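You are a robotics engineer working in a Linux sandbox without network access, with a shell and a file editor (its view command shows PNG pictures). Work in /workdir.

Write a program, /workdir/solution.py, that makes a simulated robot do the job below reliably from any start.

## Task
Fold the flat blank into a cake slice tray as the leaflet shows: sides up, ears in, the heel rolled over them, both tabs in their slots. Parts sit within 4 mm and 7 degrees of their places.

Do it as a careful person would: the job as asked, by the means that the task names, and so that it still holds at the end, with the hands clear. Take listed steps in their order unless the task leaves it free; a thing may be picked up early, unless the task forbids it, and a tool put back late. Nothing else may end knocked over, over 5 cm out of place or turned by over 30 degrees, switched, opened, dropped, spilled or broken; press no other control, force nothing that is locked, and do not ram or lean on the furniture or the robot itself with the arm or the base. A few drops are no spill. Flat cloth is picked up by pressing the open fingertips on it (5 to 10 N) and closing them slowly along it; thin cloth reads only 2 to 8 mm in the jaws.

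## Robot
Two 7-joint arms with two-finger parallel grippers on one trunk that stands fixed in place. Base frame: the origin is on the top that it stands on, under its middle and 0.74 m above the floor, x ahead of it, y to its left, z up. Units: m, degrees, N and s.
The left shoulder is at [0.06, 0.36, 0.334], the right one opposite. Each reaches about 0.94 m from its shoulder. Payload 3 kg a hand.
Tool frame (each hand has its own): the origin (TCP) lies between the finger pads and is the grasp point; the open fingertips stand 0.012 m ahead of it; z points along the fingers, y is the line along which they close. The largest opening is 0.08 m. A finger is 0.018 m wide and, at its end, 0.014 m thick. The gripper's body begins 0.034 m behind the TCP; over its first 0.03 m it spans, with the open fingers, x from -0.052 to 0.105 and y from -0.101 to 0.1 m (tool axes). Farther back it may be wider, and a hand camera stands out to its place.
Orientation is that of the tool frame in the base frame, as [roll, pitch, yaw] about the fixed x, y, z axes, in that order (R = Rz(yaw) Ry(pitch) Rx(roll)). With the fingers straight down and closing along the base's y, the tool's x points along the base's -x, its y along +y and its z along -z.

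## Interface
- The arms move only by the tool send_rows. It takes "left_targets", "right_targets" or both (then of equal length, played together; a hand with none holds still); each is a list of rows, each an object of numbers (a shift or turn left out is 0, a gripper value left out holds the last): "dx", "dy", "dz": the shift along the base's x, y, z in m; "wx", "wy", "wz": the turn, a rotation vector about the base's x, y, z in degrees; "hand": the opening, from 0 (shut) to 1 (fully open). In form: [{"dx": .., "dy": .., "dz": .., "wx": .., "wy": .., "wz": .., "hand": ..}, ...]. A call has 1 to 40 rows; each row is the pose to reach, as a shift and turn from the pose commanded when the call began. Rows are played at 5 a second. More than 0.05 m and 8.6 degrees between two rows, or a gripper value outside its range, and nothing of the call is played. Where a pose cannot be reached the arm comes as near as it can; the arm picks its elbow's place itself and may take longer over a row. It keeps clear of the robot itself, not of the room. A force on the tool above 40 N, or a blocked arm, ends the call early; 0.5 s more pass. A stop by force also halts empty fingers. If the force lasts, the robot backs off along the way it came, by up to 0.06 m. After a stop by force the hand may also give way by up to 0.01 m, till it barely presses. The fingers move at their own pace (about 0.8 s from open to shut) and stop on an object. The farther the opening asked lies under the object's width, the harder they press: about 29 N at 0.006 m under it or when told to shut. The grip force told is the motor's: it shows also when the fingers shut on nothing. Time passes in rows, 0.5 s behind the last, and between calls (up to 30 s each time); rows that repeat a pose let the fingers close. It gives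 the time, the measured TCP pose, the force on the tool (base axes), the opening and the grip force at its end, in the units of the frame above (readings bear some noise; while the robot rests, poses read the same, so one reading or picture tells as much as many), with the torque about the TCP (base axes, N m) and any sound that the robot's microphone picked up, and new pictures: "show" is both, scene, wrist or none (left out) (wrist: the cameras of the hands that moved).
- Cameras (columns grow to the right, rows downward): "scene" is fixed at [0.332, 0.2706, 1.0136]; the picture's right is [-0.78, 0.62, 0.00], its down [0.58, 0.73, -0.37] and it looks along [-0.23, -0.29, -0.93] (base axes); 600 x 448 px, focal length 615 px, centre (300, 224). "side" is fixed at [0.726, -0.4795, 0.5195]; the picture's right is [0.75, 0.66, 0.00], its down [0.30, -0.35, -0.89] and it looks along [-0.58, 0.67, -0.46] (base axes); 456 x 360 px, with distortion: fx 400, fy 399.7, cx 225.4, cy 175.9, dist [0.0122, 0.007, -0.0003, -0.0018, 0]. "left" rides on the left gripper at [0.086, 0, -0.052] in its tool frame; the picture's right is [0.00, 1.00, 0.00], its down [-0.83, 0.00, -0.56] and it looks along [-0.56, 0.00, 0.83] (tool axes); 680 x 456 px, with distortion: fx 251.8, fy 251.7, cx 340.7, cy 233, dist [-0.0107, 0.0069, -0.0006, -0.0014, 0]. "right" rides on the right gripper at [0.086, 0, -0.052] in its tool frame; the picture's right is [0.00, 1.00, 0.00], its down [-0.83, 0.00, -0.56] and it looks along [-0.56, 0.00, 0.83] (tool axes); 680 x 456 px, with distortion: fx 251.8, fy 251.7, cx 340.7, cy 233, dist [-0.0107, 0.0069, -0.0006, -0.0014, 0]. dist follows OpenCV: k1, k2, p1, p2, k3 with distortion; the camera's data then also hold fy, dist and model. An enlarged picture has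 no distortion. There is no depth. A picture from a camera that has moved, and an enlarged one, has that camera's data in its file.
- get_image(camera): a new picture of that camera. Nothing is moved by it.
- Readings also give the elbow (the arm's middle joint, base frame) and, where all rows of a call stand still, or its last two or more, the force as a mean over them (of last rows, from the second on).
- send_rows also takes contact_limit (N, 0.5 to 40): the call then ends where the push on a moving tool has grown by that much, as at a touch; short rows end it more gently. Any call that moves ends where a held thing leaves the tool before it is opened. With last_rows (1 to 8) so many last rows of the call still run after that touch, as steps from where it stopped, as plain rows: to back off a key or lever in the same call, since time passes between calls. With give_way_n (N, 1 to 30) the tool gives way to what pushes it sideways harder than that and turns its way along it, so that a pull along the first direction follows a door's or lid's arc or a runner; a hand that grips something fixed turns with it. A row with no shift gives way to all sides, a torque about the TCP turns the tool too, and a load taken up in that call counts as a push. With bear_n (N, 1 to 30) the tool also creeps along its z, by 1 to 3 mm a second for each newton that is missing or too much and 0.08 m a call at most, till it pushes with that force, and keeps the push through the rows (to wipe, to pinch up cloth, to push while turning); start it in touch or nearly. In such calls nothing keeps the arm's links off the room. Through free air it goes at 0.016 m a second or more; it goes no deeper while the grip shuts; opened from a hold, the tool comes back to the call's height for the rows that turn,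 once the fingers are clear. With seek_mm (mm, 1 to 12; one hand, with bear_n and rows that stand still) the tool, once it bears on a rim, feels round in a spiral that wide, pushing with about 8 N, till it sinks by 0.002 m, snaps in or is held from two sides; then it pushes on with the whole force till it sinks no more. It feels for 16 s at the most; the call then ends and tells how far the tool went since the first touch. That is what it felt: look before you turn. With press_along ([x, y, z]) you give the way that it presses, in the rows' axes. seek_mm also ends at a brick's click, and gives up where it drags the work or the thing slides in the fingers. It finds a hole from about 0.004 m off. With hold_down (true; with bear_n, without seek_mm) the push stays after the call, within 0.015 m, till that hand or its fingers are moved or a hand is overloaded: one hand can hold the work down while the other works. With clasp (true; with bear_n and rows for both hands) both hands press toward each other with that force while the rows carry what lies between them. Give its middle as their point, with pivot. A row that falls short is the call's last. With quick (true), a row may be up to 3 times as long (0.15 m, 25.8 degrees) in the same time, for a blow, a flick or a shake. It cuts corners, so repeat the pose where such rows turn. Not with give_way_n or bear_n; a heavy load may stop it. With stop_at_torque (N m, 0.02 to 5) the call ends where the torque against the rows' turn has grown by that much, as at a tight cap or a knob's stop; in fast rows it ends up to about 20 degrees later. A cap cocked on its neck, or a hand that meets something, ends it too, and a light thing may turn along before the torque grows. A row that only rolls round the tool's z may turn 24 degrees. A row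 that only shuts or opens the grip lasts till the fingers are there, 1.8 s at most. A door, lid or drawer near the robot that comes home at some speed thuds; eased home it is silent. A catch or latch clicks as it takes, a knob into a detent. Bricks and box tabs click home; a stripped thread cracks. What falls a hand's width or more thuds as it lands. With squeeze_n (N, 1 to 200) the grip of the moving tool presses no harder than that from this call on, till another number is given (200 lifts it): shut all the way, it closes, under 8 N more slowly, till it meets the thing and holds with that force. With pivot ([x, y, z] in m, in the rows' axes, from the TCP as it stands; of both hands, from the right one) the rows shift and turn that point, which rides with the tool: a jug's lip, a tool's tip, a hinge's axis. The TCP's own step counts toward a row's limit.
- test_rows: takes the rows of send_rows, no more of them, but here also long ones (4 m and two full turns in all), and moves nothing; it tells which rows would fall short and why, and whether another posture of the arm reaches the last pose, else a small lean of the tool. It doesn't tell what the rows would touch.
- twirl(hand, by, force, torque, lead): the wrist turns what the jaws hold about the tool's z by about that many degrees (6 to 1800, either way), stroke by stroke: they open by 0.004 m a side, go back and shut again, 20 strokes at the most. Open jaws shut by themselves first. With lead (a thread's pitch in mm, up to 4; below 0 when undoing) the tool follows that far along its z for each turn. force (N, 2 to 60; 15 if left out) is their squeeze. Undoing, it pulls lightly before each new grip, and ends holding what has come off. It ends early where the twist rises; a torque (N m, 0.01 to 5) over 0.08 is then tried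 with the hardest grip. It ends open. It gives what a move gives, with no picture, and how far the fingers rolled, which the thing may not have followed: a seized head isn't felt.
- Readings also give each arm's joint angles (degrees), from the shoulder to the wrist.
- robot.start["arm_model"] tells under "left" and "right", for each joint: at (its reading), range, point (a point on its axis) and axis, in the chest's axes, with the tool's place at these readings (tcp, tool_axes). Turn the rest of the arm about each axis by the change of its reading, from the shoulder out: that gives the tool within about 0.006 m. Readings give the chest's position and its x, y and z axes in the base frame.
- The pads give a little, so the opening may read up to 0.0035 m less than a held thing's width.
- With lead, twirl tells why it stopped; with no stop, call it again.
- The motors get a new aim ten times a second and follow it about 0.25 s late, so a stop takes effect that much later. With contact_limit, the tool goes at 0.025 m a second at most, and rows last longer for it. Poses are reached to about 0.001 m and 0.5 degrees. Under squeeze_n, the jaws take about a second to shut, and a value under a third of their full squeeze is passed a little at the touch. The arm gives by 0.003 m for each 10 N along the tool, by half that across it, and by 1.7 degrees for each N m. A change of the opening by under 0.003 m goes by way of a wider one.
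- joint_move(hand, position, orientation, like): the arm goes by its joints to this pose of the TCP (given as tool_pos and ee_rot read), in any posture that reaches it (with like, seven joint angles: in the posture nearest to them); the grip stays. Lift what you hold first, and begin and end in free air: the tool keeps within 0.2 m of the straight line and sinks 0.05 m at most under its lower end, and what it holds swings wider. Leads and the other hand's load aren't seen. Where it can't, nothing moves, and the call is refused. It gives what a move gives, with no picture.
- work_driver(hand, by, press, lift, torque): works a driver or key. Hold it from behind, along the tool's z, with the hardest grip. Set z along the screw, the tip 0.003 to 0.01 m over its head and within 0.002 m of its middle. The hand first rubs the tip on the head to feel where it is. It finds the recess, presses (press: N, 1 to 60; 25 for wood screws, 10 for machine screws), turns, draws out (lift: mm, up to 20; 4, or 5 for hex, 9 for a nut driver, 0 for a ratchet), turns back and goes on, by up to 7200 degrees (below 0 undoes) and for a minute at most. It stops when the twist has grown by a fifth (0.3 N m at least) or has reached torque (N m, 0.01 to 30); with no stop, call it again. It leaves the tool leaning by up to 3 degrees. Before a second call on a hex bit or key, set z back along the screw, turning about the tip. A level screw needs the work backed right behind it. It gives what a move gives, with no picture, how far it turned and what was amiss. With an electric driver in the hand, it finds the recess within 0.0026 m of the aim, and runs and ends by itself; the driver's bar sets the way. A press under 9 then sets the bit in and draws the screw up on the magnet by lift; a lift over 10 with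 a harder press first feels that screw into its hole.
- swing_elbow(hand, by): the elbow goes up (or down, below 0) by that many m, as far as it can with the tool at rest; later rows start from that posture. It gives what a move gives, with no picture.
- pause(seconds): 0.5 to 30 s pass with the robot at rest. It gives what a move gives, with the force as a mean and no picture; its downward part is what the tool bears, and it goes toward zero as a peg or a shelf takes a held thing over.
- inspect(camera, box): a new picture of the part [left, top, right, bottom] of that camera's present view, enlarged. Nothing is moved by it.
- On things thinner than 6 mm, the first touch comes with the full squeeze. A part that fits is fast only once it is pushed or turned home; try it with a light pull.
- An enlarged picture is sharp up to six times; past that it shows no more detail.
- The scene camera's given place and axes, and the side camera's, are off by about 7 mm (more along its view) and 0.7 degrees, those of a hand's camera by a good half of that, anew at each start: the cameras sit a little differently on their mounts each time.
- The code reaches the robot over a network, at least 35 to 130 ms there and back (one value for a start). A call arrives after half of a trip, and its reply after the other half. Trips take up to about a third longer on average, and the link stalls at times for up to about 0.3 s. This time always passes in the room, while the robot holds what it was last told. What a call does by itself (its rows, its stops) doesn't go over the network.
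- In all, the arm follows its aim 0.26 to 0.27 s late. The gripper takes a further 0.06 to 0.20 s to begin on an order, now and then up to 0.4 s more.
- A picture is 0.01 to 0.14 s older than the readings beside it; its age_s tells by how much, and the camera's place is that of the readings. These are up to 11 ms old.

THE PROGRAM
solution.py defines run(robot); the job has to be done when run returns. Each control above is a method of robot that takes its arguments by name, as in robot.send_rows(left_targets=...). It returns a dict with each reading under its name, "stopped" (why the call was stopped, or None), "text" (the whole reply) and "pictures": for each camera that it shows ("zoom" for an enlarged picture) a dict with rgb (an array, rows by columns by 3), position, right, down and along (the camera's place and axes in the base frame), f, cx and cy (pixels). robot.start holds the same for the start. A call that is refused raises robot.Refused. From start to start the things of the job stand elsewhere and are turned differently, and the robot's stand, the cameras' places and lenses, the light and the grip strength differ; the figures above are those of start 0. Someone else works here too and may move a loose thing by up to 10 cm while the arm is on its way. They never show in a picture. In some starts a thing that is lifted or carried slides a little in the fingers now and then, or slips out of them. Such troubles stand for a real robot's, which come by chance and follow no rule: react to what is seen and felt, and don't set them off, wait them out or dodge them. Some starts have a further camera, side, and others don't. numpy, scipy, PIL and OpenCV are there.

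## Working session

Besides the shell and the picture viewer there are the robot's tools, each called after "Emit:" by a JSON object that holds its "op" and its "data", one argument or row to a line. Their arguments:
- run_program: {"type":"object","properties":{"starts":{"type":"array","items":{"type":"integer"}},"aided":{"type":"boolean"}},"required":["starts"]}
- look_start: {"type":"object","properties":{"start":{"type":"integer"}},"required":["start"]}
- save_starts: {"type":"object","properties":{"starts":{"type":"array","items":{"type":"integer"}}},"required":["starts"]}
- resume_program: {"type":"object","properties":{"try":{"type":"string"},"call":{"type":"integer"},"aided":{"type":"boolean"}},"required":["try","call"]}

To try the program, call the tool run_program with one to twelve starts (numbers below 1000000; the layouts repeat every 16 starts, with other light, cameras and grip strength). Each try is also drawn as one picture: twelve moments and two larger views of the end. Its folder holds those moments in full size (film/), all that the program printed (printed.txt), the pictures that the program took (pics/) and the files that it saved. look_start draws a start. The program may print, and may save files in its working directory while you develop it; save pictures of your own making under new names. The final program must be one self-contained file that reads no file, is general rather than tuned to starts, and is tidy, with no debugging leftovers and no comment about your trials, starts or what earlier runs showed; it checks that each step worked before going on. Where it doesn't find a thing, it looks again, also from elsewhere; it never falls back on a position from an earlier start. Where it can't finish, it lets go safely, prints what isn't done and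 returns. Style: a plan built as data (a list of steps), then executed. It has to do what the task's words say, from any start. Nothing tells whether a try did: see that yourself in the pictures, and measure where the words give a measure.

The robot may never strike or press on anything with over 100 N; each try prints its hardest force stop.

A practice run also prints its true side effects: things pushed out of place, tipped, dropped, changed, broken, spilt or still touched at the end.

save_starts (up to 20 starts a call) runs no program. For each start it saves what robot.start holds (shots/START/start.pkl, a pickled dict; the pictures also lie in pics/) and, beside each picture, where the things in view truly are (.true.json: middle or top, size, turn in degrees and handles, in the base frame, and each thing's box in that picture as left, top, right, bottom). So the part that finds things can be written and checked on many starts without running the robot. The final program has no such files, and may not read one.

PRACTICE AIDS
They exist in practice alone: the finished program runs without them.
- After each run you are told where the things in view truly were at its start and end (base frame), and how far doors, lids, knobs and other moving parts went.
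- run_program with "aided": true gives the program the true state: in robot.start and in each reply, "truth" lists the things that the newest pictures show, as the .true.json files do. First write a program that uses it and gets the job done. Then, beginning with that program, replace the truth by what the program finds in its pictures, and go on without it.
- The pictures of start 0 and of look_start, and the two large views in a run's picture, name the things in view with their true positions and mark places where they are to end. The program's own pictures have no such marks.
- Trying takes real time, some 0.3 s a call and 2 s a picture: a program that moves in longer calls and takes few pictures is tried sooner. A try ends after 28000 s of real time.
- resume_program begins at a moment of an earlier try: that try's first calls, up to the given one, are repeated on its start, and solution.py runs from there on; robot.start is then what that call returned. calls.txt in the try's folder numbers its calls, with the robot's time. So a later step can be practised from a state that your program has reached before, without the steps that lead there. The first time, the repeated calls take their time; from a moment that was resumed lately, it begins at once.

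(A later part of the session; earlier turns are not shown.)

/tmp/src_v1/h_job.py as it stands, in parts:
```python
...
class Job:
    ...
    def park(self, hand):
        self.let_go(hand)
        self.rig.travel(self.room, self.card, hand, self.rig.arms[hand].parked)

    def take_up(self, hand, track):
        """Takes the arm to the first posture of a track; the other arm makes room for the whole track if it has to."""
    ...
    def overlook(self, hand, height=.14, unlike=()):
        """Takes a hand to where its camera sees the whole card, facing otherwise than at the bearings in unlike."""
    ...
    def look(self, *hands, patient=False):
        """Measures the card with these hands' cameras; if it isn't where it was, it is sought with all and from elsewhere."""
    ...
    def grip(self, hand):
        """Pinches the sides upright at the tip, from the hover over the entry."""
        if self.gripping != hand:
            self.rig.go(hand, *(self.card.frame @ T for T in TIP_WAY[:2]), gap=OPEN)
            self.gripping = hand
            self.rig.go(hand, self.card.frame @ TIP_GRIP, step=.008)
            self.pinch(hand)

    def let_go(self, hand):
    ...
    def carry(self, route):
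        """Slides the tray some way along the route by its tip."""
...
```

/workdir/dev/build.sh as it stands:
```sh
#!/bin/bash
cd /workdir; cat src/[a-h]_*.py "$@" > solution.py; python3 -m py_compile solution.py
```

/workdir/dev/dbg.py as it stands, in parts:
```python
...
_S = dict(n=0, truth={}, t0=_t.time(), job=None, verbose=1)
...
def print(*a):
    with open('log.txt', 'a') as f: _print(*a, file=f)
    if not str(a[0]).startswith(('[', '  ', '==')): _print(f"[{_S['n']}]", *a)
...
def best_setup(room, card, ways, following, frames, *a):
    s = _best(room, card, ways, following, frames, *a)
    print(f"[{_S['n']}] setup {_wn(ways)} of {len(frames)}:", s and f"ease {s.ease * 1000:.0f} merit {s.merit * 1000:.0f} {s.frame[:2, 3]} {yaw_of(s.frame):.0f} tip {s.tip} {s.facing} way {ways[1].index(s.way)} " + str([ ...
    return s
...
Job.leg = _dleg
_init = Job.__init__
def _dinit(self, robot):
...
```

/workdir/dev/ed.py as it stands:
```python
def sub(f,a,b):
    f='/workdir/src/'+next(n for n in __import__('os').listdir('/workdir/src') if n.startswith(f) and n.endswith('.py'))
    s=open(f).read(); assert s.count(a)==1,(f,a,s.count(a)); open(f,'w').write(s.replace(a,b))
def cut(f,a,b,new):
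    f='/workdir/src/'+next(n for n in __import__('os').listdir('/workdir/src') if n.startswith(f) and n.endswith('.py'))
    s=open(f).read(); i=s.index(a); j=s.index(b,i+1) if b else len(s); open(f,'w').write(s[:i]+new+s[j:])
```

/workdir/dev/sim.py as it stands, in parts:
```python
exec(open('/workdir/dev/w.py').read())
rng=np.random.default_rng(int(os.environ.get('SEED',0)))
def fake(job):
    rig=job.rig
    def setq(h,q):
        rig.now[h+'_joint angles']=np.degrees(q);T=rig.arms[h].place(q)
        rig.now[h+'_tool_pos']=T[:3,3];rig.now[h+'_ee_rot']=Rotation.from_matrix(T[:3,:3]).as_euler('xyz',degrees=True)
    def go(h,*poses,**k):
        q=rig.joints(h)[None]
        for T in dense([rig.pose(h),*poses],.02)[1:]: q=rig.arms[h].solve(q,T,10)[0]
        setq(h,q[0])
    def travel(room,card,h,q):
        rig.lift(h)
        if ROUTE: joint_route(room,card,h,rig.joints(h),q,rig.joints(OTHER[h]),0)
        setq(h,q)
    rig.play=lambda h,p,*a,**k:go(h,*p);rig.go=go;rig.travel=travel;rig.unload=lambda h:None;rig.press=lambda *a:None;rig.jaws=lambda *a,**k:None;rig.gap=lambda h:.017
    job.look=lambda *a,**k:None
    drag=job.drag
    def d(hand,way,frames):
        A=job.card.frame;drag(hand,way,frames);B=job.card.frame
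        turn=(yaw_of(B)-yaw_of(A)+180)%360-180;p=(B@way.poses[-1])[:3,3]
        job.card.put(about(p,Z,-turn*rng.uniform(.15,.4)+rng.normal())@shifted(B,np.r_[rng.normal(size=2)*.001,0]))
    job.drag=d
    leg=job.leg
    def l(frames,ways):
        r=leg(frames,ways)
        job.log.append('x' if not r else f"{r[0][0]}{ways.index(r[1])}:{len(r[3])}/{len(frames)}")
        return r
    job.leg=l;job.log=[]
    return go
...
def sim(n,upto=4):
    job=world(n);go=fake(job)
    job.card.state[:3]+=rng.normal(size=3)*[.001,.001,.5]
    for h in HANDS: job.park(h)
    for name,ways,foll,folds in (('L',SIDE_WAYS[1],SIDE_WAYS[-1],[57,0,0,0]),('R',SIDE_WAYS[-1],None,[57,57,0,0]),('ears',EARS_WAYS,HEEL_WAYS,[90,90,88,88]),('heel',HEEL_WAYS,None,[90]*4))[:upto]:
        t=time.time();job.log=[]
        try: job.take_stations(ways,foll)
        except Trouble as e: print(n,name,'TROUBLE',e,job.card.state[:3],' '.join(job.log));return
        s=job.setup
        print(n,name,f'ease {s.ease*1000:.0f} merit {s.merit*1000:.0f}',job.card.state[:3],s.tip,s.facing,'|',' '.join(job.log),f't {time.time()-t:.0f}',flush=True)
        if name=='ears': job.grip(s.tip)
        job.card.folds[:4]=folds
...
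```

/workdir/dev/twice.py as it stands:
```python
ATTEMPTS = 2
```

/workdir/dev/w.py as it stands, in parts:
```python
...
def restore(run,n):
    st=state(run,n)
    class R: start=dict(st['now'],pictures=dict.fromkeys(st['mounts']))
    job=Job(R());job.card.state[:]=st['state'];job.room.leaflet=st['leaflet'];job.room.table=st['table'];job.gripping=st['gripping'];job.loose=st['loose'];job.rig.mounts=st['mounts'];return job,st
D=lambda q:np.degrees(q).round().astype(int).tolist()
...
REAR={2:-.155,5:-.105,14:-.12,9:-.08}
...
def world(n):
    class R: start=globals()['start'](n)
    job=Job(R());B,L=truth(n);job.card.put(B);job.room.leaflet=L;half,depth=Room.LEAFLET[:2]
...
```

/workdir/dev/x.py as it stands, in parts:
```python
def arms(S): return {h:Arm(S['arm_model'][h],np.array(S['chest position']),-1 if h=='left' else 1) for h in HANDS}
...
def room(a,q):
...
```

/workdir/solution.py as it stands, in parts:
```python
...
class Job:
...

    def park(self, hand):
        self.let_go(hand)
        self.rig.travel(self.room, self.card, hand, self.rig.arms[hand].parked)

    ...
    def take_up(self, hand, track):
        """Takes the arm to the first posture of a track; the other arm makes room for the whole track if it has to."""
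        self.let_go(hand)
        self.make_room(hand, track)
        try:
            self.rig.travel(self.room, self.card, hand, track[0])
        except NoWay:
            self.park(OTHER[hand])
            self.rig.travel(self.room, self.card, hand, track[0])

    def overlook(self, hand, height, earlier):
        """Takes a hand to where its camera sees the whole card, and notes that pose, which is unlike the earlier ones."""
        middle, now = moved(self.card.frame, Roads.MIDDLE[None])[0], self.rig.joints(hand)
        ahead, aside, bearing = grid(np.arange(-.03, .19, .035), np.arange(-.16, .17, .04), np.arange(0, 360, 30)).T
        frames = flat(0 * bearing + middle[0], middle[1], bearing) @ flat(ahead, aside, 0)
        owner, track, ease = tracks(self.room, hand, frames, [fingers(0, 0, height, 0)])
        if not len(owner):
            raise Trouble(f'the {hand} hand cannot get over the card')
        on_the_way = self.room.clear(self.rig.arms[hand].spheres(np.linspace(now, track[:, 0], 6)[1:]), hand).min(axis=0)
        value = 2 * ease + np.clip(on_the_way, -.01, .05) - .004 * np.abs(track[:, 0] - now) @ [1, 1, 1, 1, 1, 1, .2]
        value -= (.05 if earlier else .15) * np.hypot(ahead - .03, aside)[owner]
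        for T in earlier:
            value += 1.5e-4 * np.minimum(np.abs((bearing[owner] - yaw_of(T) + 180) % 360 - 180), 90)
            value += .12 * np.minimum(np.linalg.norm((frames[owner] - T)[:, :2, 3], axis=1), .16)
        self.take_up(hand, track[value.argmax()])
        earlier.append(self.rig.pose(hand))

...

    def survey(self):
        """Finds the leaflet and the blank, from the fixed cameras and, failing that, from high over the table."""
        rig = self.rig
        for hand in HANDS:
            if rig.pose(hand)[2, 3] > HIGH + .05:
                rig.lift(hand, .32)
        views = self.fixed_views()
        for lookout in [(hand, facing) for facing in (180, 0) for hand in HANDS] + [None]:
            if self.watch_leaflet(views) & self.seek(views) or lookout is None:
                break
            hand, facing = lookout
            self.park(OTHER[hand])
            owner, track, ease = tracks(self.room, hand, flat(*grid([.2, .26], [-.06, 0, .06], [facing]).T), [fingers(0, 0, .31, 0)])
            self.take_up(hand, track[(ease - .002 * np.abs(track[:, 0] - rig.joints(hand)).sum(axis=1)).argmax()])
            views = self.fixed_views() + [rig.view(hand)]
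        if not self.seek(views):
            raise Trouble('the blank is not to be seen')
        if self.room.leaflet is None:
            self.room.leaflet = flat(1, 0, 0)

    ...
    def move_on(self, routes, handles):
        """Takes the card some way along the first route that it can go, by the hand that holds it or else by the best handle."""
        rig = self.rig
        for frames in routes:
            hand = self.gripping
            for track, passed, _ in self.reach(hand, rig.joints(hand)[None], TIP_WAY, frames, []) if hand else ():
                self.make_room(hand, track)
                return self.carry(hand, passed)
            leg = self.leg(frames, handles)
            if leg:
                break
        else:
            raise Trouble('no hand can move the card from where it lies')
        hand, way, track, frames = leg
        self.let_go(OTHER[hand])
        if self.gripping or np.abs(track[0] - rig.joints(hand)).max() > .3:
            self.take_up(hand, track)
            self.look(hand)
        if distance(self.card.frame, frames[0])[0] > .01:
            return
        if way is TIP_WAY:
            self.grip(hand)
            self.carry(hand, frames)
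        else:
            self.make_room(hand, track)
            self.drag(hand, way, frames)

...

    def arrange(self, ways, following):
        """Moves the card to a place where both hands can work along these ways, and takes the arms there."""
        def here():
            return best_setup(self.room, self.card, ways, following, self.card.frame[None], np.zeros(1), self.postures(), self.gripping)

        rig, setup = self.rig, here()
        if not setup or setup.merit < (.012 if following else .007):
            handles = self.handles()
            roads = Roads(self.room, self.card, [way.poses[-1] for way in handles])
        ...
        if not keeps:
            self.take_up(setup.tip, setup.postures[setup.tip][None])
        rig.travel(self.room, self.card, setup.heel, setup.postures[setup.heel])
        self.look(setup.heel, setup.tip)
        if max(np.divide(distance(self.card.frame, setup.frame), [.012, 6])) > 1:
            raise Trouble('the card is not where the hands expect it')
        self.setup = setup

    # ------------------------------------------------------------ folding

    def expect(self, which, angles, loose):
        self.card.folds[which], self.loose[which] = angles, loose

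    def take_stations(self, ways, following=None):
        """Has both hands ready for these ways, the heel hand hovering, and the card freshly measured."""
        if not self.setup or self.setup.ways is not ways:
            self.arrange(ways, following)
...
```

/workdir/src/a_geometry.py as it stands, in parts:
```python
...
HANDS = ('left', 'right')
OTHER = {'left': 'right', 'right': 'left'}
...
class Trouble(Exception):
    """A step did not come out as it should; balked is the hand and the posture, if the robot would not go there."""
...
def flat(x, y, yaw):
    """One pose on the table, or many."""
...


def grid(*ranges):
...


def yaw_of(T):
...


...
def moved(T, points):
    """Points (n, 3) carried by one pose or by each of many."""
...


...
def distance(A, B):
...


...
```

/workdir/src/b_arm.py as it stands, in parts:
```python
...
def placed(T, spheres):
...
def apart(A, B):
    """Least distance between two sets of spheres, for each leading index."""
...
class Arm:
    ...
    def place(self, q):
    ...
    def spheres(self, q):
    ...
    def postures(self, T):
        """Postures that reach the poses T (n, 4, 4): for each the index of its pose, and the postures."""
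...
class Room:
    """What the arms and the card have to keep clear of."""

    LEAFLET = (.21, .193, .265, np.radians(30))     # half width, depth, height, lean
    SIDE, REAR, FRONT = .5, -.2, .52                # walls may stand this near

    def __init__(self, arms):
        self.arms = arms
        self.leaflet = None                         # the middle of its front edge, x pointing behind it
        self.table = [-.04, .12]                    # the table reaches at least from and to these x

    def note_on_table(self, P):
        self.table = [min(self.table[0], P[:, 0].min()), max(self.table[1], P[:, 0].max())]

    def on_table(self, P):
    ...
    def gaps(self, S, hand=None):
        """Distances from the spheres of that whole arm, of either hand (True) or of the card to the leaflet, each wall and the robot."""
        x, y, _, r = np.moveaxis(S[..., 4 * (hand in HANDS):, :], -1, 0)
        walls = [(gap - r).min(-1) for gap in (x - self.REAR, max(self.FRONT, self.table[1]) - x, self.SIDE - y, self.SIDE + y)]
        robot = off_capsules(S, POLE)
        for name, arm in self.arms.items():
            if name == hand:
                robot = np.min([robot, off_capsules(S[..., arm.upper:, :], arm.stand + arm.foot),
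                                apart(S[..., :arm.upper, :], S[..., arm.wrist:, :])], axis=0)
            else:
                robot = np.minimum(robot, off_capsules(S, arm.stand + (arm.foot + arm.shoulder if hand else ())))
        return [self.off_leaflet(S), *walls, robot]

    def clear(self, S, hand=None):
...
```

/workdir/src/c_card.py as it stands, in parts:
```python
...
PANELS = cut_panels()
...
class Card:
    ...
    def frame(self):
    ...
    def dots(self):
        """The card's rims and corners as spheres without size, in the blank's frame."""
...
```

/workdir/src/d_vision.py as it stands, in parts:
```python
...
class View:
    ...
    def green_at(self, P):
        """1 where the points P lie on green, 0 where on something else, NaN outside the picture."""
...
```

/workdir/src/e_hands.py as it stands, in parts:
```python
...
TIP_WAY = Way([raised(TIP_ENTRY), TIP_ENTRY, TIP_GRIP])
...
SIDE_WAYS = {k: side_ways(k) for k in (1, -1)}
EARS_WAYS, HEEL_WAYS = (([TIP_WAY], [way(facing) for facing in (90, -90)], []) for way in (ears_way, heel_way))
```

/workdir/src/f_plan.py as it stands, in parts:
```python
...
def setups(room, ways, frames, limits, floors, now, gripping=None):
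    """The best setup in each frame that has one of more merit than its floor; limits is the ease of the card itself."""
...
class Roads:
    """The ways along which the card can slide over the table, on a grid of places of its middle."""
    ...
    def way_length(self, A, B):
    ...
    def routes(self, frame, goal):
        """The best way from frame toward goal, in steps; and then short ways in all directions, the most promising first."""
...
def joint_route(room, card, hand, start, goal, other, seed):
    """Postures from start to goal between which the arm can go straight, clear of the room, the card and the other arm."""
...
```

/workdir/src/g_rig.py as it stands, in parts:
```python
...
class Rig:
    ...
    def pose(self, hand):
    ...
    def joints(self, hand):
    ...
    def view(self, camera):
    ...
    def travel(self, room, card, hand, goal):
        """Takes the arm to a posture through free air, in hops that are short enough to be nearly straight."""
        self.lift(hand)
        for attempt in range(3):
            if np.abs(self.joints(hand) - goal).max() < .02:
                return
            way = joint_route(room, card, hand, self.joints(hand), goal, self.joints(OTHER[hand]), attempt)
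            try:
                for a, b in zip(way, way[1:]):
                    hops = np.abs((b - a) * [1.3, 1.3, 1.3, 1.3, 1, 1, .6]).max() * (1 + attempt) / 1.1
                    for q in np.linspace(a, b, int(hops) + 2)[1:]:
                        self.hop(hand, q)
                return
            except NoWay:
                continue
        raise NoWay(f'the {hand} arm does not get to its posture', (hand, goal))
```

View /workdir/view/a.png

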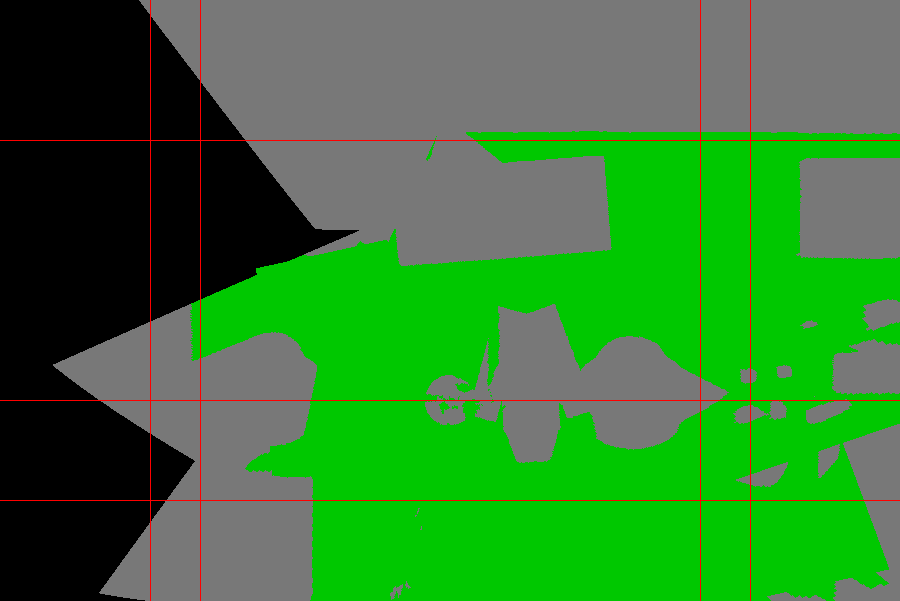

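```bash
cd /workdir; cat > /tmp/e3.py <<'EOF'
exec(open('/workdir/dev/ed.py').read())
sub('b', "self.SIDE - y, self.SIDE + y)]", "self.sides[0] - y, self.sides[1] + y)]")
sub('b', "        self.table = [-.04, .12] ", "        self.sides = [self.SIDE] * 2                # there is room at least this far to the left and to the right\n        self.table = [-.04, .12] ")
sub('b', "apart(S[..., :arm.upper, :], S[..., arm.wrist:, :])], axis=0)", "apart(S[..., :arm.upper, :], S[..., arm.wrist:, :]) - .045], axis=0)")
EOF
python3 /tmp/e3.py; cat > /tmp/a.py <<'EOF'
exec(open('/workdir/dev/w.py').read())
job=world(2);room=job.room;room.sides=[.5,float(sys.argv[1])]
now={h:job.rig.arms[h].parked for h in HANDS}
for name,ways,folds in (('L',SIDE_WAYS[1],[0,0,0,0]),('R',SIDE_WAYS[-1],[57,0,0,0]),('ears',EARS_WAYS,[57,57,0,0]),('heel',HEEL_WAYS,[90,90,88,88])):
    job.card.folds[:4]=folds;t=time.time()
    frames=flat(*grid(*Roads.RANGES).T)@pose(-Roads.MIDDLE);card=job.card
    limits=np.minimum(room.clear(placed(frames,card.dots())),room.on_table(moved(frames,PANELS[0][0])))+.012
    ok=np.flatnonzero(limits>.004);found={}
    for b in np.array_split(ok,len(ok)//200+1):
        for i,s in setups(room,ways,frames[b],limits[b],np.full(len(b),-1.),now).items(): found[b[i]]=s
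    print(name,len(ok),len(found),f'{time.time()-t:.0f}s')
    for s in sorted(found.values(),key=lambda s:-s.merit)[:7]: print(f'   ease {s.ease*1000:.0f} merit {s.merit*1000:.0f}',s.frame[:2,3],round(yaw_of(s.frame)),s.tip,s.facing,ways[1].index(s.way),[D(q) for q in s.postures.values()])
EOF
python3 /tmp/a.py .5 > /tmp/o1 & python3 /tmp/a.py .64 > /tmp/o2; wait; cat /tmp/o1; echo; cat /tmp/o2
```

```text
L 3004 98 13s
   ease 19 merit 12 [0.283 0.239] -140 right 90 1 [[65, 9, 7, 148, -3, 22, 52], [13, 16, 22, 155, 147, -12, 17]]
   ease 20 merit 11 [0.259 0.243] -130 right 90 3 [[63, 9, 7, 149, -3, 22, 40], [16, 14, 19, 158, 148, -10, 26]]
   ease 20 merit 11 [0.348 0.25 ] -160 right 90 5 [[66, 15, 6, 138, -4, 26, 73], [-23, 16, 47, 159, 106, -1, 26]]
   ease 19 merit 11 [0.328 0.23 ] -160 right 90 1 [[67, 12, 7, 143, -3, 24, 75], [42, 22, -28, 146, -145, -18, -89]]
   ease 18 merit 10 [0.259 0.263] -130 right 90 1 [[64, 11, 7, 146, -3, 23, 41], [32, 13, -21, 160, -149, -8, -58]]
   ease 17 merit 9 [0.303 0.259] -140 right 90 1 [[63, 12, 7, 143, -3, 24, 51], [2, 18, 29, 154, 138, -13, 21]]
   ease 17 merit 9 [0.348 0.27 ] -160 right -90 7 [[67, 18, 6, 135, -4, 28, 74], [34, 23, -29, 144, -144, -18, 83]]
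R 3790 159 13s
   ease 20 merit 12 [0.245 0.29 ] -100 right 90 1 [[54, 17, 25, 139, -16, 27, -5], [29, 14, -22, 159, -149, -9, -33]]
   ease 20 merit 12 [0.265 0.31 ] -100 right 90 1 [[73, 18, 6, 134, -4, 28, -15], [27, 15, -27, 157, -143, -11, -46]]
   ease 20 merit 12 [0.285 0.31 ] -100 right 90 1 [[71, 18, 6, 134, -4, 28, -17], [31, 18, -31, 154, -139, -13, -50]]
   ease 20 merit 12 [0.25  0.288] -110 right 90 1 [[58, 19, 24, 135, -16, 29, 8], [33, 15, -26, 159, -143, -10, -49]]
   ease 20 merit 12 [0.29  0.308] -110 right 90 1 [[56, 22, 23, 130, -16, 31, 4], [32, 18, -32, 153, -139, -14, -58]]
   ease 20 merit 12 [0.31  0.308] -110 right 90 1 [[54, 22, 23, 129, -16, 31, 2], [34, 21, -34, 150, -138, -16, -59]]
   ease 20 merit 12 [0.33  0.308] -110 right 90 1 [[52, 23, 22, 128, -17, 32, 0], [31, 23, -29, 145, -145, -18, -51]]
ears 4938 17 7s
   ease 8 merit 2 [0.175 0.07 ] -80 right 90 0 [[96, 14, -46, 148, -156, -24, 109], [114, 12, -55, 152, -155, -23, 45]]
   ease 6 merit -2 [0.201 0.157] 50 left -90 1 [[56, 15, -53, 149, -151, -25, 27], [71, 14, 7, 141, -4, 25, -60]]
   ease 6 merit -4 [0.18 0.07] -90 right 90 0 [[124, 19, -73, 154, -137, -27, 102], [110, 12, -55, 152, -154, -23, 31]]
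   ease 6 merit -4 [ 0.18 -0.07] 90 left 90 0 [[124, 19, -73, 154, -137, -27, 102], [110, 12, -55, 152, -154, -23, -149]]
   ease 5 merit -5 [ 0.18 -0.05] 90 left 90 0 [[124, 15, -74, 157, -143, -24, 105], [104, 14, -46, 148, -156, -24, -144]]
   ease 4 merit -7 [0.221 0.157] 50 left -90 1 [[48, 16, -45, 145, -154, -26, 30], [68, 14, 7, 140, -4, 26, -62]]
   ease 5 merit -7 [ 0.16 -0.07] 90 left 90 0 [[129, 17, -75, 156, -139, -25, 107], [115, 11, -56, 153, -155, -23, -143]]
heel 7030 12 10s
   ease 3 merit -16 [0.174 0.205] 30 left -90 1 [[49, 16, -45, 145, -154, -26, 11], [22, 28, 63, 130, -38, 43, -8]]
   ease 4 merit -16 [0.205 0.134] 60 left -90 1 [[60, 11, -56, 153, -155, -23, 42], [-14, 29, 86, 146, -47, 42, -41]]
   ease 3 merit -18 [0.172 0.19 ] 20 left -90 1 [[46, 17, -33, 140, -159, -27, 16], [11, 48, 77, 128, -60, 57, 15]]
   ease 2 merit -19 [0.205 0.154] 60 left -90 1 [[75, 20, -81, 158, -132, -27, 10], [68, 3, 8, 146, -1, 31, -73]]
   ease 2 merit -19 [0.174 0.185] 30 left -90 1 [[53, 16, -45, 144, -153, -26, 14], [17, 26, 66, 134, -37, 41, -9]]
   ease 2 merit -19 [0.194 0.205] 30 left -90 1 [[38, 16, -33, 141, -160, -27, 18], [34, 20, 48, 131, -24, 38, -20]]
   ease 2 merit -20 [0.194 0.185] 30 left -90 1 [[41, 17, -33, 140, -159, -27, 21], [31, 16, 50, 135, -21, 36, -22]]

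L 3004 98 13s
   ease 19 merit 12 [0.283 0.239] -140 right 90 1 [[65, 9, 7, 148, -3, 22, 52], [13, 16, 22, 155, 147, -12, 17]]
   ease 20 merit 11 [0.259 0.243] -130 right 90 3 [[63, 9, 7, 149, -3, 22, 40], [16, 14, 19, 158, 148, -10, 26]]
   ease 20 merit 11 [0.348 0.25 ] -160 right 90 5 [[66, 15, 6, 138, -4, 26, 73], [-23, 16, 47, 159, 106, -1, 26]]
   ease 19 merit 11 [0.328 0.23 ] -160 right 90 1 [[67, 12, 7, 143, -3, 24, 75], [42, 22, -28, 146, -145, -18, -89]]
   ease 18 merit 10 [0.259 0.263] -130 right 90 1 [[64, 11, 7, 146, -3, 23, 41], [32, 13, -21, 160, -149, -8, -58]]
   ease 17 merit 9 [0.303 0.259] -140 right 90 1 [[63, 12, 7, 143, -3, 24, 51], [2, 18, 29, 154, 138, -13, 21]]
   ease 17 merit 9 [0.348 0.27 ] -160 right -90 7 [[67, 18, 6, 135, -4, 28, 74], [34, 23, -29, 144, -144, -18, 83]]
R 3790 159 13s
   ease 20 merit 12 [0.245 0.29 ] -100 right 90 1 [[54, 17, 25, 139, -16, 27, -5], [29, 14, -22, 159, -149, -9, -33]]
   ease 20 merit 12 [0.265 0.31 ] -100 right 90 1 [[73, 18, 6, 134, -4, 28, -15], [27, 15, -27, 157, -143, -11, -46]]
   ease 20 merit 12 [0.285 0.31 ] -100 right 90 1 [[71, 18, 6, 134, -4, 28, -17], [31, 18, -31, 154, -139, -13, -50]]
   ease 20 merit 12 [0.25  0.288] -110 right 90 1 [[58, 19, 24, 135, -16, 29, 8], [33, 15, -26, 159, -143, -10, -49]]
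   ease 20 merit 12 [0.29  0.308] -110 right 90 1 [[56, 22, 23, 130, -16, 31, 4], [32, 18, -32, 153, -139, -14, -58]]
   ease 20 merit 12 [0.31  0.308] -110 right 90 1 [[54, 22, 23, 129, -16, 31, 2], [34, 21, -34, 150, -138, -16, -59]]
   ease 20 merit 12 [0.33  0.308] -110 right 90 1 [[52, 23, 22, 128, -17, 32, 0], [31, 23, -29, 145, -145, -18, -51]]
ears 4938 17 7s
   ease 8 merit 2 [0.175 0.07 ] -80 right 90 0 [[96, 14, -46, 148, -156, -24, 109], [114, 12, -55, 152, -155, -23, 45]]
   ease 6 merit -2 [0.201 0.157] 50 left -90 1 [[56, 15, -53, 149, -151, -25, 27], [71, 14, 7, 141, -4, 25, -60]]
   ease 6 merit -4 [0.18 0.07] -90 right 90 0 [[124, 19, -73, 154, -137, -27, 102], [110, 12, -55, 152, -154, -23, 31]]
   ease 6 merit -4 [ 0.18 -0.07] 90 left 90 0 [[124, 19, -73, 154, -137, -27, 102], [110, 12, -55, 152, -154, -23, -149]]
   ease 5 merit -5 [ 0.18 -0.05] 90 left 90 0 [[124, 15, -74, 157, -143, -24, 105], [104, 14, -46, 148, -156, -24, -144]]
   ease 4 merit -7 [0.221 0.157] 50 left -90 1 [[48, 16, -45, 145, -154, -26, 30], [68, 14, 7, 140, -4, 26, -62]]
   ease 5 merit -7 [ 0.16 -0.07] 90 left 90 0 [[129, 17, -75, 156, -139, -25, 107], [115, 11, -56, 153, -155, -23, -143]]
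heel 7030 24 11s
   ease 11 merit -1 [ 0.23  -0.272] -70 right 90 0 [[25, 12, -55, 152, -154, -23, 16], [51, 21, 25, 122, -14, 40, -75]]
   ease 11 merit -2 [ 0.205 -0.254] -60 right 90 0 [[33, 12, -55, 152, -155, -23, 14], [53, 18, 26, 126, -13, 38, -62]]
   ease 10 merit -3 [ 0.23  -0.252] -70 right 90 0 [[30, 11, -56, 153, -155, -23, 22], [49, 18, 26, 126, -13, 38, -76]]
   ease 9 merit -3 [ 0.225 -0.274] -60 right 90 0 [[21, 14, -46, 148, -156, -25, 13], [53, 21, 25, 121, -14, 40, -63]]
   ease 9 merit -4 [ 0.225 -0.254] -60 right 90 0 [[31, 14, -54, 149, -151, -25, 12], [52, 19, 25, 125, -13, 39, -64]]
   ease 9 merit -4 [ 0.23  -0.232] -70 right 90 0 [[50, 16, -76, 156, -140, -25, 7], [81, 14, -6, 130, 2, 36, -87]]
   ease 7 merit -9 [0.205 0.074] 60 left -90 1 [[71, 14, -54, 150, -152, -24, 52], [-29, 51, 95, 154, -67, 57, -31]]
```

```bash
cd /workdir; cat > /tmp/a.py <<'EOF'
exec(open('/workdir/dev/w.py').read())
job=world(2);room=job.room;room.sides=[.5,.64]
now={h:job.rig.arms[h].parked for h in HANDS}
k=int(sys.argv[1])
for name,ways,folds in ((k,SIDE_WAYS[k],[0,0,0,0]),):
    job.card.folds[:4]=folds;t=time.time()
    frames=flat(*grid(np.arange(-.08,.45,.015),np.arange(-.42,.05,.015),np.arange(0,360,7.5)).T)@pose(-Roads.MIDDLE);card=job.card
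    limits=np.minimum(room.clear(placed(frames,card.dots())),room.on_table(moved(frames,PANELS[0][0])))+.012
    ok=np.flatnonzero(limits>.004);found={}
    for b in np.array_split(ok,len(ok)//200+1):
        for i,s in setups(room,ways,frames[b],limits[b],np.full(len(b),-1.),now).items(): found[b[i]]=s
    print(name,len(ok),len(found),f'{time.time()-t:.0f}s')
    for s in sorted(found.values(),key=lambda s:-s.merit)[:12]: print(f'   ease {s.ease*1000:.0f} merit {s.merit*1000:.0f}',s.frame[:2,3],round(yaw_of(s.frame)),s.tip,s.facing,ways[1].index(s.way),[D(q) for q in s.postures.values()])
if k==1:
  job,st=restore('069_start2',57);room=job.room
  for seed in range(2):
    t=time.time()
    try:
        w=joint_route(room,job.card,'right',np.radians([0,-40,0,135,0,85,0]),np.radians([85,11,20,164,147,-6,17]),np.radians([0,-40,0,135,0,85,0]),seed);print(seed,[D(q) for q in w],time.time()-t)
    except NoWay: print(seed,'none',time.time()-t)
EOF
python3 /tmp/a.py 1 > /tmp/o1 & python3 /tmp/a.py -1 > /tmp/o2; wait; cat /tmp/o1; echo; cat /tmp/o2; python3 - <<'EOF'
from PIL import Image
a=Image.open('/workdir/runs/069_start2/pics/053_left.png');b=Image.open('/workdir/runs/069_start2/pics/095_left.png')
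c=Image.open('/workdir/runs/069_start2/pics/030_right.png');d=Image.open('/workdir/runs/069_start2/pics/011_left.png')
im=Image.new('RGB',(1360,912));im.paste(a,(0,0));im.paste(b,(680,0));im.paste(c,(0,456));im.paste(d,(680,456));im.save('/workdir/view/a.png')
EOF
```

```text
1 3193 54 7s
   ease 9 merit 1 [ 0.042 -0.161] 23 left 90 1 [[24, 5, 47, 157, -12, 20, -94], [91, 11, 19, 165, 148, -5, 29]]
   ease 9 merit 1 [ 0.057 -0.161] 23 left 90 1 [[-1, 12, 66, 155, -30, 23, -83], [86, 11, 19, 166, 148, -5, 24]]
   ease 9 merit 0 [ 0.059 -0.15 ] 30 left 90 1 [[-22, 26, 82, 157, -57, 32, -56], [82, 12, 21, 164, 147, -7, 16]]
   ease 9 merit -1 [ 0.074 -0.15 ] 30 left 90 3 [[-23, 27, 81, 157, -57, 32, -58], [83, 11, 20, 165, 147, -6, 15]]
   ease 9 merit -1 [ 0.012 -0.161] 23 left 90 3 [[48, 3, 28, 158, -4, 19, -95], [104, 11, 19, 165, 147, -6, 43]]
   ease 8 merit -2 [-0.019 -0.158] 15 left 90 3 [[50, 5, 28, 156, -6, 20, -99], [108, 13, 22, 162, 146, -8, 59]]
   ease 7 merit -4 [-0.05  -0.154] 7 left 90 1 [[53, 7, 27, 154, -9, 21, -102], [110, 14, 23, 158, 148, -10, 66]]
   ease 6 merit -5 [-0.035 -0.154] 7 left 90 1 [[51, 7, 27, 153, -9, 21, -104], [107, 14, 24, 160, 145, -9, 67]]
   ease 6 merit -7 [-0.004 -0.158] 15 left 90 3 [[48, 5, 28, 156, -7, 20, -101], [106, 12, 21, 163, 146, -7, 55]]
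   ease 5 merit -7 [ 0.167 -0.164] 75 left -90 7 [[73, -4, 5, 167, 1, 16, -46], [70, 15, -26, 159, -143, -10, 24]]
   ease 6 merit -7 [ 0.152 -0.104] 75 left -90 7 [[117, 13, -46, 148, -156, -24, 107], [102, 23, -50, 156, -118, -20, 9]]
   ease 5 merit -9 [ 0.076 -0.138] 38 left 90 3 [[-31, 41, 86, 160, -71, 43, -41], [79, 12, 21, 163, 147, -7, 6]]
0 [[0, -40, 0, 135, 0, 85, 0], [14, -32, 4, 140, 25, 70, 3], [80, 7, 20, 162, 147, -6, 16], [85, 11, 20, 164, 147, -6, 17]] 1.3621199131011963
1 [[0, -40, 0, 135, 0, 85, 0], [25, -21, 9, 144, 58, 45, 9], [81, 7, 18, 163, 138, 0, 15], [85, 11, 20, 164, 147, -6, 17]] 1.6532065868377686

-1 3193 8 6s
   ease 4 merit -10 [ 0.168 -0.179] 105 left -90 7 [[40, 1, 28, 161, -1, 18, 11], [69, 12, -19, 163, -150, -7, 5]]
   ease 3 merit -12 [ 0.168 -0.164] 105 left -90 7 [[62, -1, 6, 164, 0, 17, 10], [73, 13, -21, 160, -149, -9, 7]]
   ease 3 merit -15 [ 0.16 -0.03] 90 left -90 7 [[101, 18, -62, 150, -143, -27, 114], [17, 17, 44, 161, -60, 14, -61]]
   ease 2 merit -16 [0.149 0.073] -67 right 90 1 [[119, 11, -56, 153, -156, -22, 91], [100, 24, -42, 148, -129, -21, 34]]
   ease 2 merit -16 [-0.02  -0.154] 7 left -90 7 [[26, 43, 54, 117, -49, 47, -44], [64, 24, 64, 165, 98, -21, -71]]
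   ease 2 merit -17 [ 0.156 -0.03 ] 82 left -90 7 [[98, 21, -60, 146, -141, -29, 104], [18, 17, 44, 161, -59, 14, -53]]
   ease 1 merit -19 [ 0.16  -0.045] 90 left -90 7 [[102, 19, -61, 148, -142, -28, 115], [16, 15, 44, 163, -61, 12, -61]]
   ease 0 merit -20 [-0.019 -0.158] 15 left -90 7 [[38, 30, 39, 123, -32, 37, -48], [64, 24, 64, 167, 96, -21, -75]]
```

View /workdir/view/a.png

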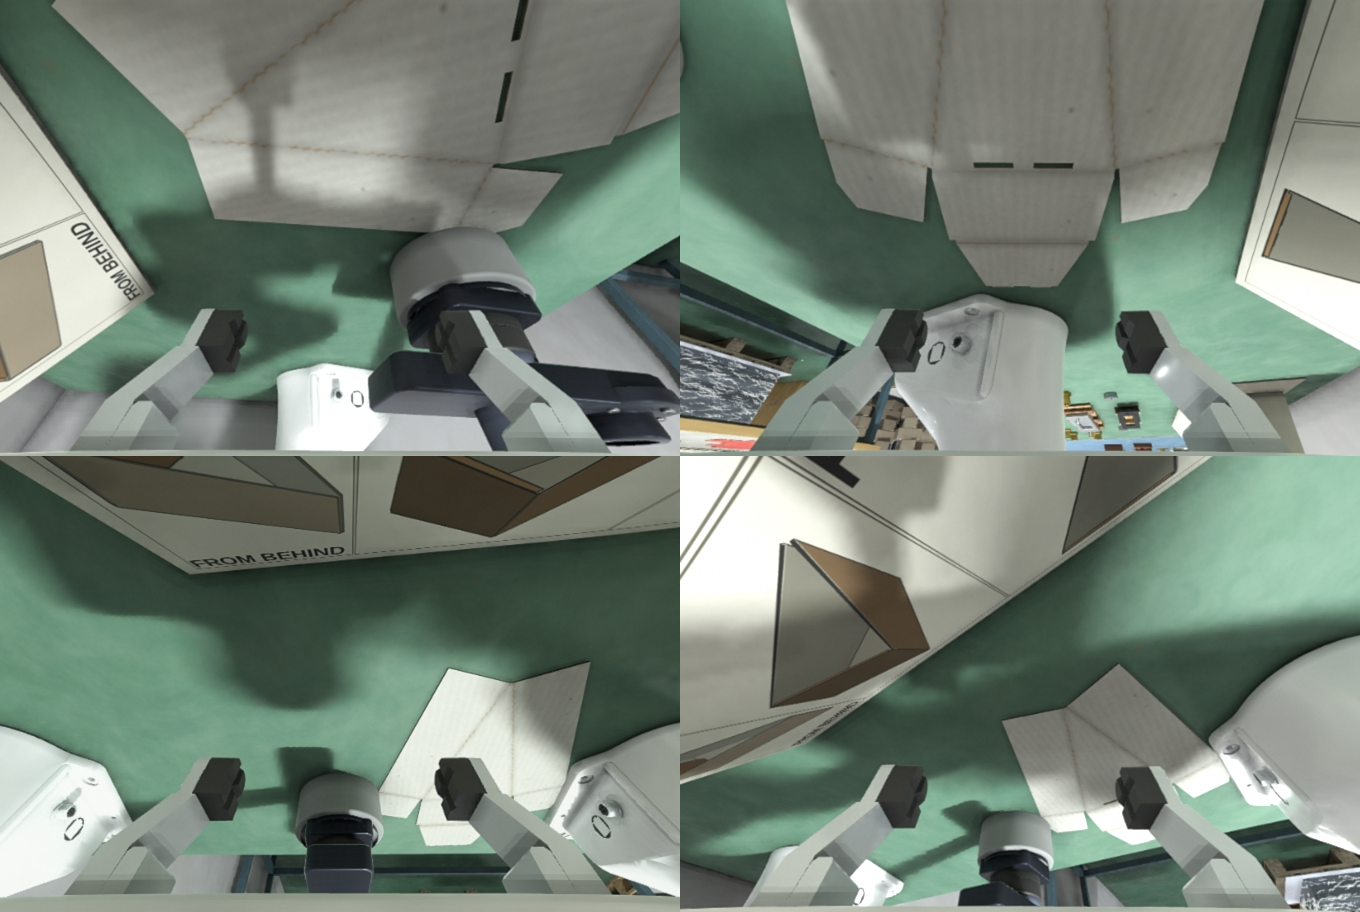

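```bash
cd /workdir; cat > /tmp/e4.py <<'EOF'
exec(open('/workdir/dev/ed.py').read())
cut('h', "    def arrange(self, ways, following):", "    # ------------------------------------------------------------ folding", '''    def best_place(self, ways, following, roads):
        """The best setup that the card can be brought to; where that is cramped, the hands look for more room first."""
        frames, costs = np.r_[self.card.frame[None], roads.frames], np.r_[0, .003 + .012 * roads.costs(self.card.frame)[0]]
        goal = best_setup(self.room, self.card, ways, following, frames, costs, self.postures())
        if (not goal or goal.ease < .006) and self.scout():
            goal = best_setup(self.room, self.card, ways, following, frames, costs, self.postures())
        return goal

    def bring(self, ways, following):
        """Moves the card to a place where both hands can work along these ways, and gives the setup there."""
        def here():
            return best_setup(self.room, self.card, ways, following, self.card.frame[None], np.zeros(1), self.postures(), self.gripping)

        setup, handles = here(), self.handles()
        if setup and setup.merit >= (.012 if following else .007):
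            return setup
        roads = Roads(self.room, self.card, [way.poses[-1] for way in handles])
        goal = self.best_place(ways, following, roads)
        for _ in range(40):
            setup = here()
            if not goal or setup and (setup.merit > goal.merit - .003 or roads.way_length(self.card.frame, goal.frame) < .006):
                break
            self.move_on(roads.routes(self.card.frame, goal.frame), handles)
        else:
            setup = here()
        if not setup:
            raise Trouble('the card does not get to a place where both hands can work')
        return setup

    def arrange(self, ways, following):
        """Has the card and the arms ready for these ways; the heel arm goes first where the tip arm would be in its way."""
        def travel(hand):
            self.rig.travel(self.room, self.card, hand, setup.postures[hand])

        setup = self.bring(ways, following)
        self.let_go(setup.heel)
        if np.array_equal(setup.postures[setup.tip], self.rig.joints(setup.tip)):
            travel(setup.heel)
        else:
            self.take_up(setup.tip, setup.postures[setup.tip][None])
            try:
                travel(setup.heel)
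            except NoWay:
                self.park(setup.tip)
                travel(setup.heel)
                travel(setup.tip)
        self.look(setup.heel, setup.tip)
        if max(np.divide(distance(self.card.frame, setup.frame), [.012, 6])) > 1:
            raise Trouble('the card is not where the hands expect it')
        self.setup = setup

''')
sub('h', "    def survey(self):", '''    def scout(self):
        """Looks beside the arms: where the green top lies bare, they may go farther out. True if that gains room."""
        before = list(self.room.sides)
        for i, hand in enumerate(HANDS):
            self.park(hand)
            band = grid(np.arange(.26, .5, .01), np.arange(Room.SIDE, Room.WIDE + .03, .01) * (1, -1)[i], [0])
            if np.mean(self.rig.view(hand).green_at(band) > .8) > .97:
                self.room.sides[i] = Room.WIDE
        return self.room.sides != before

    def survey(self):''')
sub('b', "    SIDE, REAR, FRONT = .5, -.2, .52                # walls may stand this near\n", "    SIDE, REAR, FRONT = .5, -.2, .52                # walls may stand this near\n    WIDE = .6                                       # no arm goes farther to the side\n")
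EOF
python3 /tmp/e4.py; python3 - <<'EOF'
s=open('/workdir/dev/sim.py').read()
s=s.replace("    job.leg=l;job.log=[]","    def scout():\n        for h in HANDS: job.park(h)\n        job.log.append('SCOUT');b=job.room.sides[1]<.6;job.room.sides[1]=.6;return b\n    job.scout=scout\n    job.leg=l;job.log=[]")
open('/workdir/dev/sim.py','w').write(s)
s=open('/workdir/dev/dbg.py').read()
s=s.replace("_init = Job.__init__","_sc = Job.scout\ndef _dsc(self):\n    r = _sc(self); print(f\"[{_S['n']}] scout {self.room.sides}\"); return r\nJob.scout = _dsc\n_init = Job.__init__")
open('/workdir/dev/dbg.py','w').write(s)
EOF
(ROUTE=1 SEED=1 timeout 560 python3 dev/sim.py 2 > /tmp/o1 2>&1 &  ROUTE=1 SEED=2 timeout 560 python3 dev/sim.py 2 > /tmp/o2 2>&1; wait); cat /tmp/o1 /tmp/o2
```

```text
2 L ease 12 merit -4 [ 0.054 -0.151 27.973] left 90 | l15:6/6 l18:3/3 t 52
2 R ease 19 merit 11 [   0.256    0.288 -106.64 ] right 90 | r9:7/16 r9:7/16 l1:10/16 l9:15/16 r9:9/12 r5:4/4 t 52
2 ears ease 8 merit -5 [  0.175   0.07  -80.001] right -90 | r6:13/16 r2:5/5 l0:2/2 t 87
2 heel TROUBLE the left arm has no free way [  0.175   0.07  -80.001] 
2 L ease 10 merit -6 [ 0.05  -0.153 27.1  ] left 90 | l15:6/6 t 52
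2 R ease 20 merit 12 [   0.252    0.288 -106.952] right 90 | r9:7/16 r9:7/16 l1:9/16 l9:16/16 r9:8/11 r5:4/4 t 43
2 ears ease 8 merit -6 [  0.172   0.068 -83.205] right 90 | r6:13/16 r2:5/5 t 42
2 heel ease 10 merit -2 [  0.229  -0.232 -71.439] right 90 | SCOUT r5:14/16 l5:6/6 t 60
```

```bash
cd /workdir; cat > /tmp/e5.py <<'EOF'
exec(open('/workdir/dev/ed.py').read())
cut('h', "    def park(self, hand):", "    def overlook(self", '''    def travel(self, hand, q):
        self.let_go(hand)
        self.rig.travel(self.room, self.card, hand, q)

    def send(self, hand, q):
        """Takes an arm to a posture; the other arm is parked first if there is no way past it."""
        try:
            self.travel(hand, q)
        except NoWay:
            self.travel(OTHER[hand], self.rig.arms[OTHER[hand]].parked)
            self.travel(hand, q)

    def park(self, hand):
        self.send(hand, self.rig.arms[hand].parked)

    def make_room(self, hand, track):
        other = OTHER[hand]
        if apart(self.rig.arms[hand].spheres(track), self.rig.arms[other].spheres(self.rig.joints(other))).min() < .035:
            self.park(other)

    def take_up(self, hand, track):
        """Takes the arm to the first posture of a track; the other arm makes room for the whole track if it has to."""
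        self.let_go(hand)
        self.make_room(hand, track)
        self.send(hand, track[0])

''')
sub('h', """                self.make_room(hand, track)
                return self.carry(hand, passed)
""", """                self.make_room(hand, track)
                if self.gripping:
                    self.carry(hand, passed)
                return
""")
sub('h', """        self.let_go(OTHER[hand])
        if self.gripping or np.abs""", """        self.let_go(OTHER[hand])
        self.make_room(hand, track)
        if self.gripping or np.abs""")
sub('h', """        self.make_room(hand, track)
        if way is TIP_WAY:""", """        if way is TIP_WAY:""")
cut('h', "    def arrange(self, ways, following):", "        self.look(setup.heel, setup.tip)\n        if max(", '''    def arrange(self, ways, following):
        """Has the card and both arms ready for these ways; a tip hand that is already in its place keeps its grip."""
        setup = self.bring(ways, following)
        self.let_go(setup.heel)
        if np.array_equal(setup.postures[setup.tip], self.rig.joints(setup.tip)):
            self.travel(setup.heel, setup.postures[setup.heel])
        else:
            self.take_up(setup.tip, setup.postures[setup.tip][None])
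            self.send(setup.heel, setup.postures[setup.heel])
            self.travel(setup.tip, setup.postures[setup.tip])
''')
sub('g', "if np.abs(self.joints(hand) - goal).max() < .02:", "if np.abs(self.joints(hand) - goal).max() < .08 and distance(self.pose(hand), self.arms[hand].place(goal))[0] < .004:")
EOF
python3 /tmp/e5.py; (ROUTE=1 SEED=1 timeout 570 python3 dev/sim.py 2 > /tmp/o1 2>&1 &  ROUTE=1 SEED=3 timeout 570 python3 dev/sim.py 2 > /tmp/o2 2>&1; wait); cat /tmp/o1 /tmp/o2; dev/build.sh dev/dbg.py dev/twice.py
```

```text
2 L ease 12 merit -4 [ 0.054 -0.151 27.973] left 90 | l15:6/6 l18:3/3 t 61
2 R ease 19 merit 11 [   0.256    0.288 -106.64 ] right 90 | r9:7/16 r9:7/16 l1:10/16 l9:15/16 r9:9/12 r5:4/4 t 56
2 ears ease 8 merit -5 [  0.175   0.07  -80.001] right -90 | r6:13/16 r2:5/5 l0:2/2 t 92
2 heel ease 9 merit -3 [  0.231  -0.231 -70.099] right 90 | SCOUT r5:15/16 l5:6/6 t 101
2 L ease 12 merit -4 [ 0.057 -0.15  27.55 ] left 90 | l15:7/7 l18:3/3 t 61
2 R ease 18 merit 11 [   0.25     0.288 -111.525] right 90 | r9:7/16 r9:7/16 l0:9/16 l9:16/16 r9:9/12 r5:5/5 r5:2/2 t 49
2 ears ease 8 merit -5 [  0.172   0.069 -83.611] right 90 | r0:6/16 r5:4/12 r6:5/9 r2:6/6 t 48
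2 heel ease 2 merit -19 [  0.226  -0.231 -70.886] right 90 | SCOUT r5:14/16 l5:6/6 t 64
```

```bash
cd /workdir; cat > /tmp/e6.py <<'EOF'
exec(open('/workdir/dev/ed.py').read())
sub('h', """        self.let_go(setup.heel)
        if np.array_equal(setup.postures[setup.tip], self.rig.joints(setup.tip)):
""", """        keeps = np.array_equal(setup.postures[setup.tip], self.rig.joints(setup.tip))
        self.let_go(setup.heel)
        if keeps:
""")
sub('h', """        for _ in range(40):
            setup = here()
            if not goal or setup and (setup.merit > goal.merit - .003 or roads.way_length(self.card.frame, goal.frame) < .006):
                break
            self.move_on(roads.routes(self.card.frame, goal.frame), handles)
        else:
            setup = here()
""", """        setup = here()
        for near in np.linspace(.002, .018, 40) if goal else ():
            if setup and (setup.merit > goal.merit - .003 or roads.way_length(self.card.frame, goal.frame) < near):
                break
            self.move_on(roads.routes(self.card.frame, goal.frame), handles)
            setup = here()
""")
EOF
python3 /tmp/e6.py; dev/build.sh dev/dbg.py dev/twice.py; tar czf dev/keep/src_070.tgz src
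```

```text
(no output)
```

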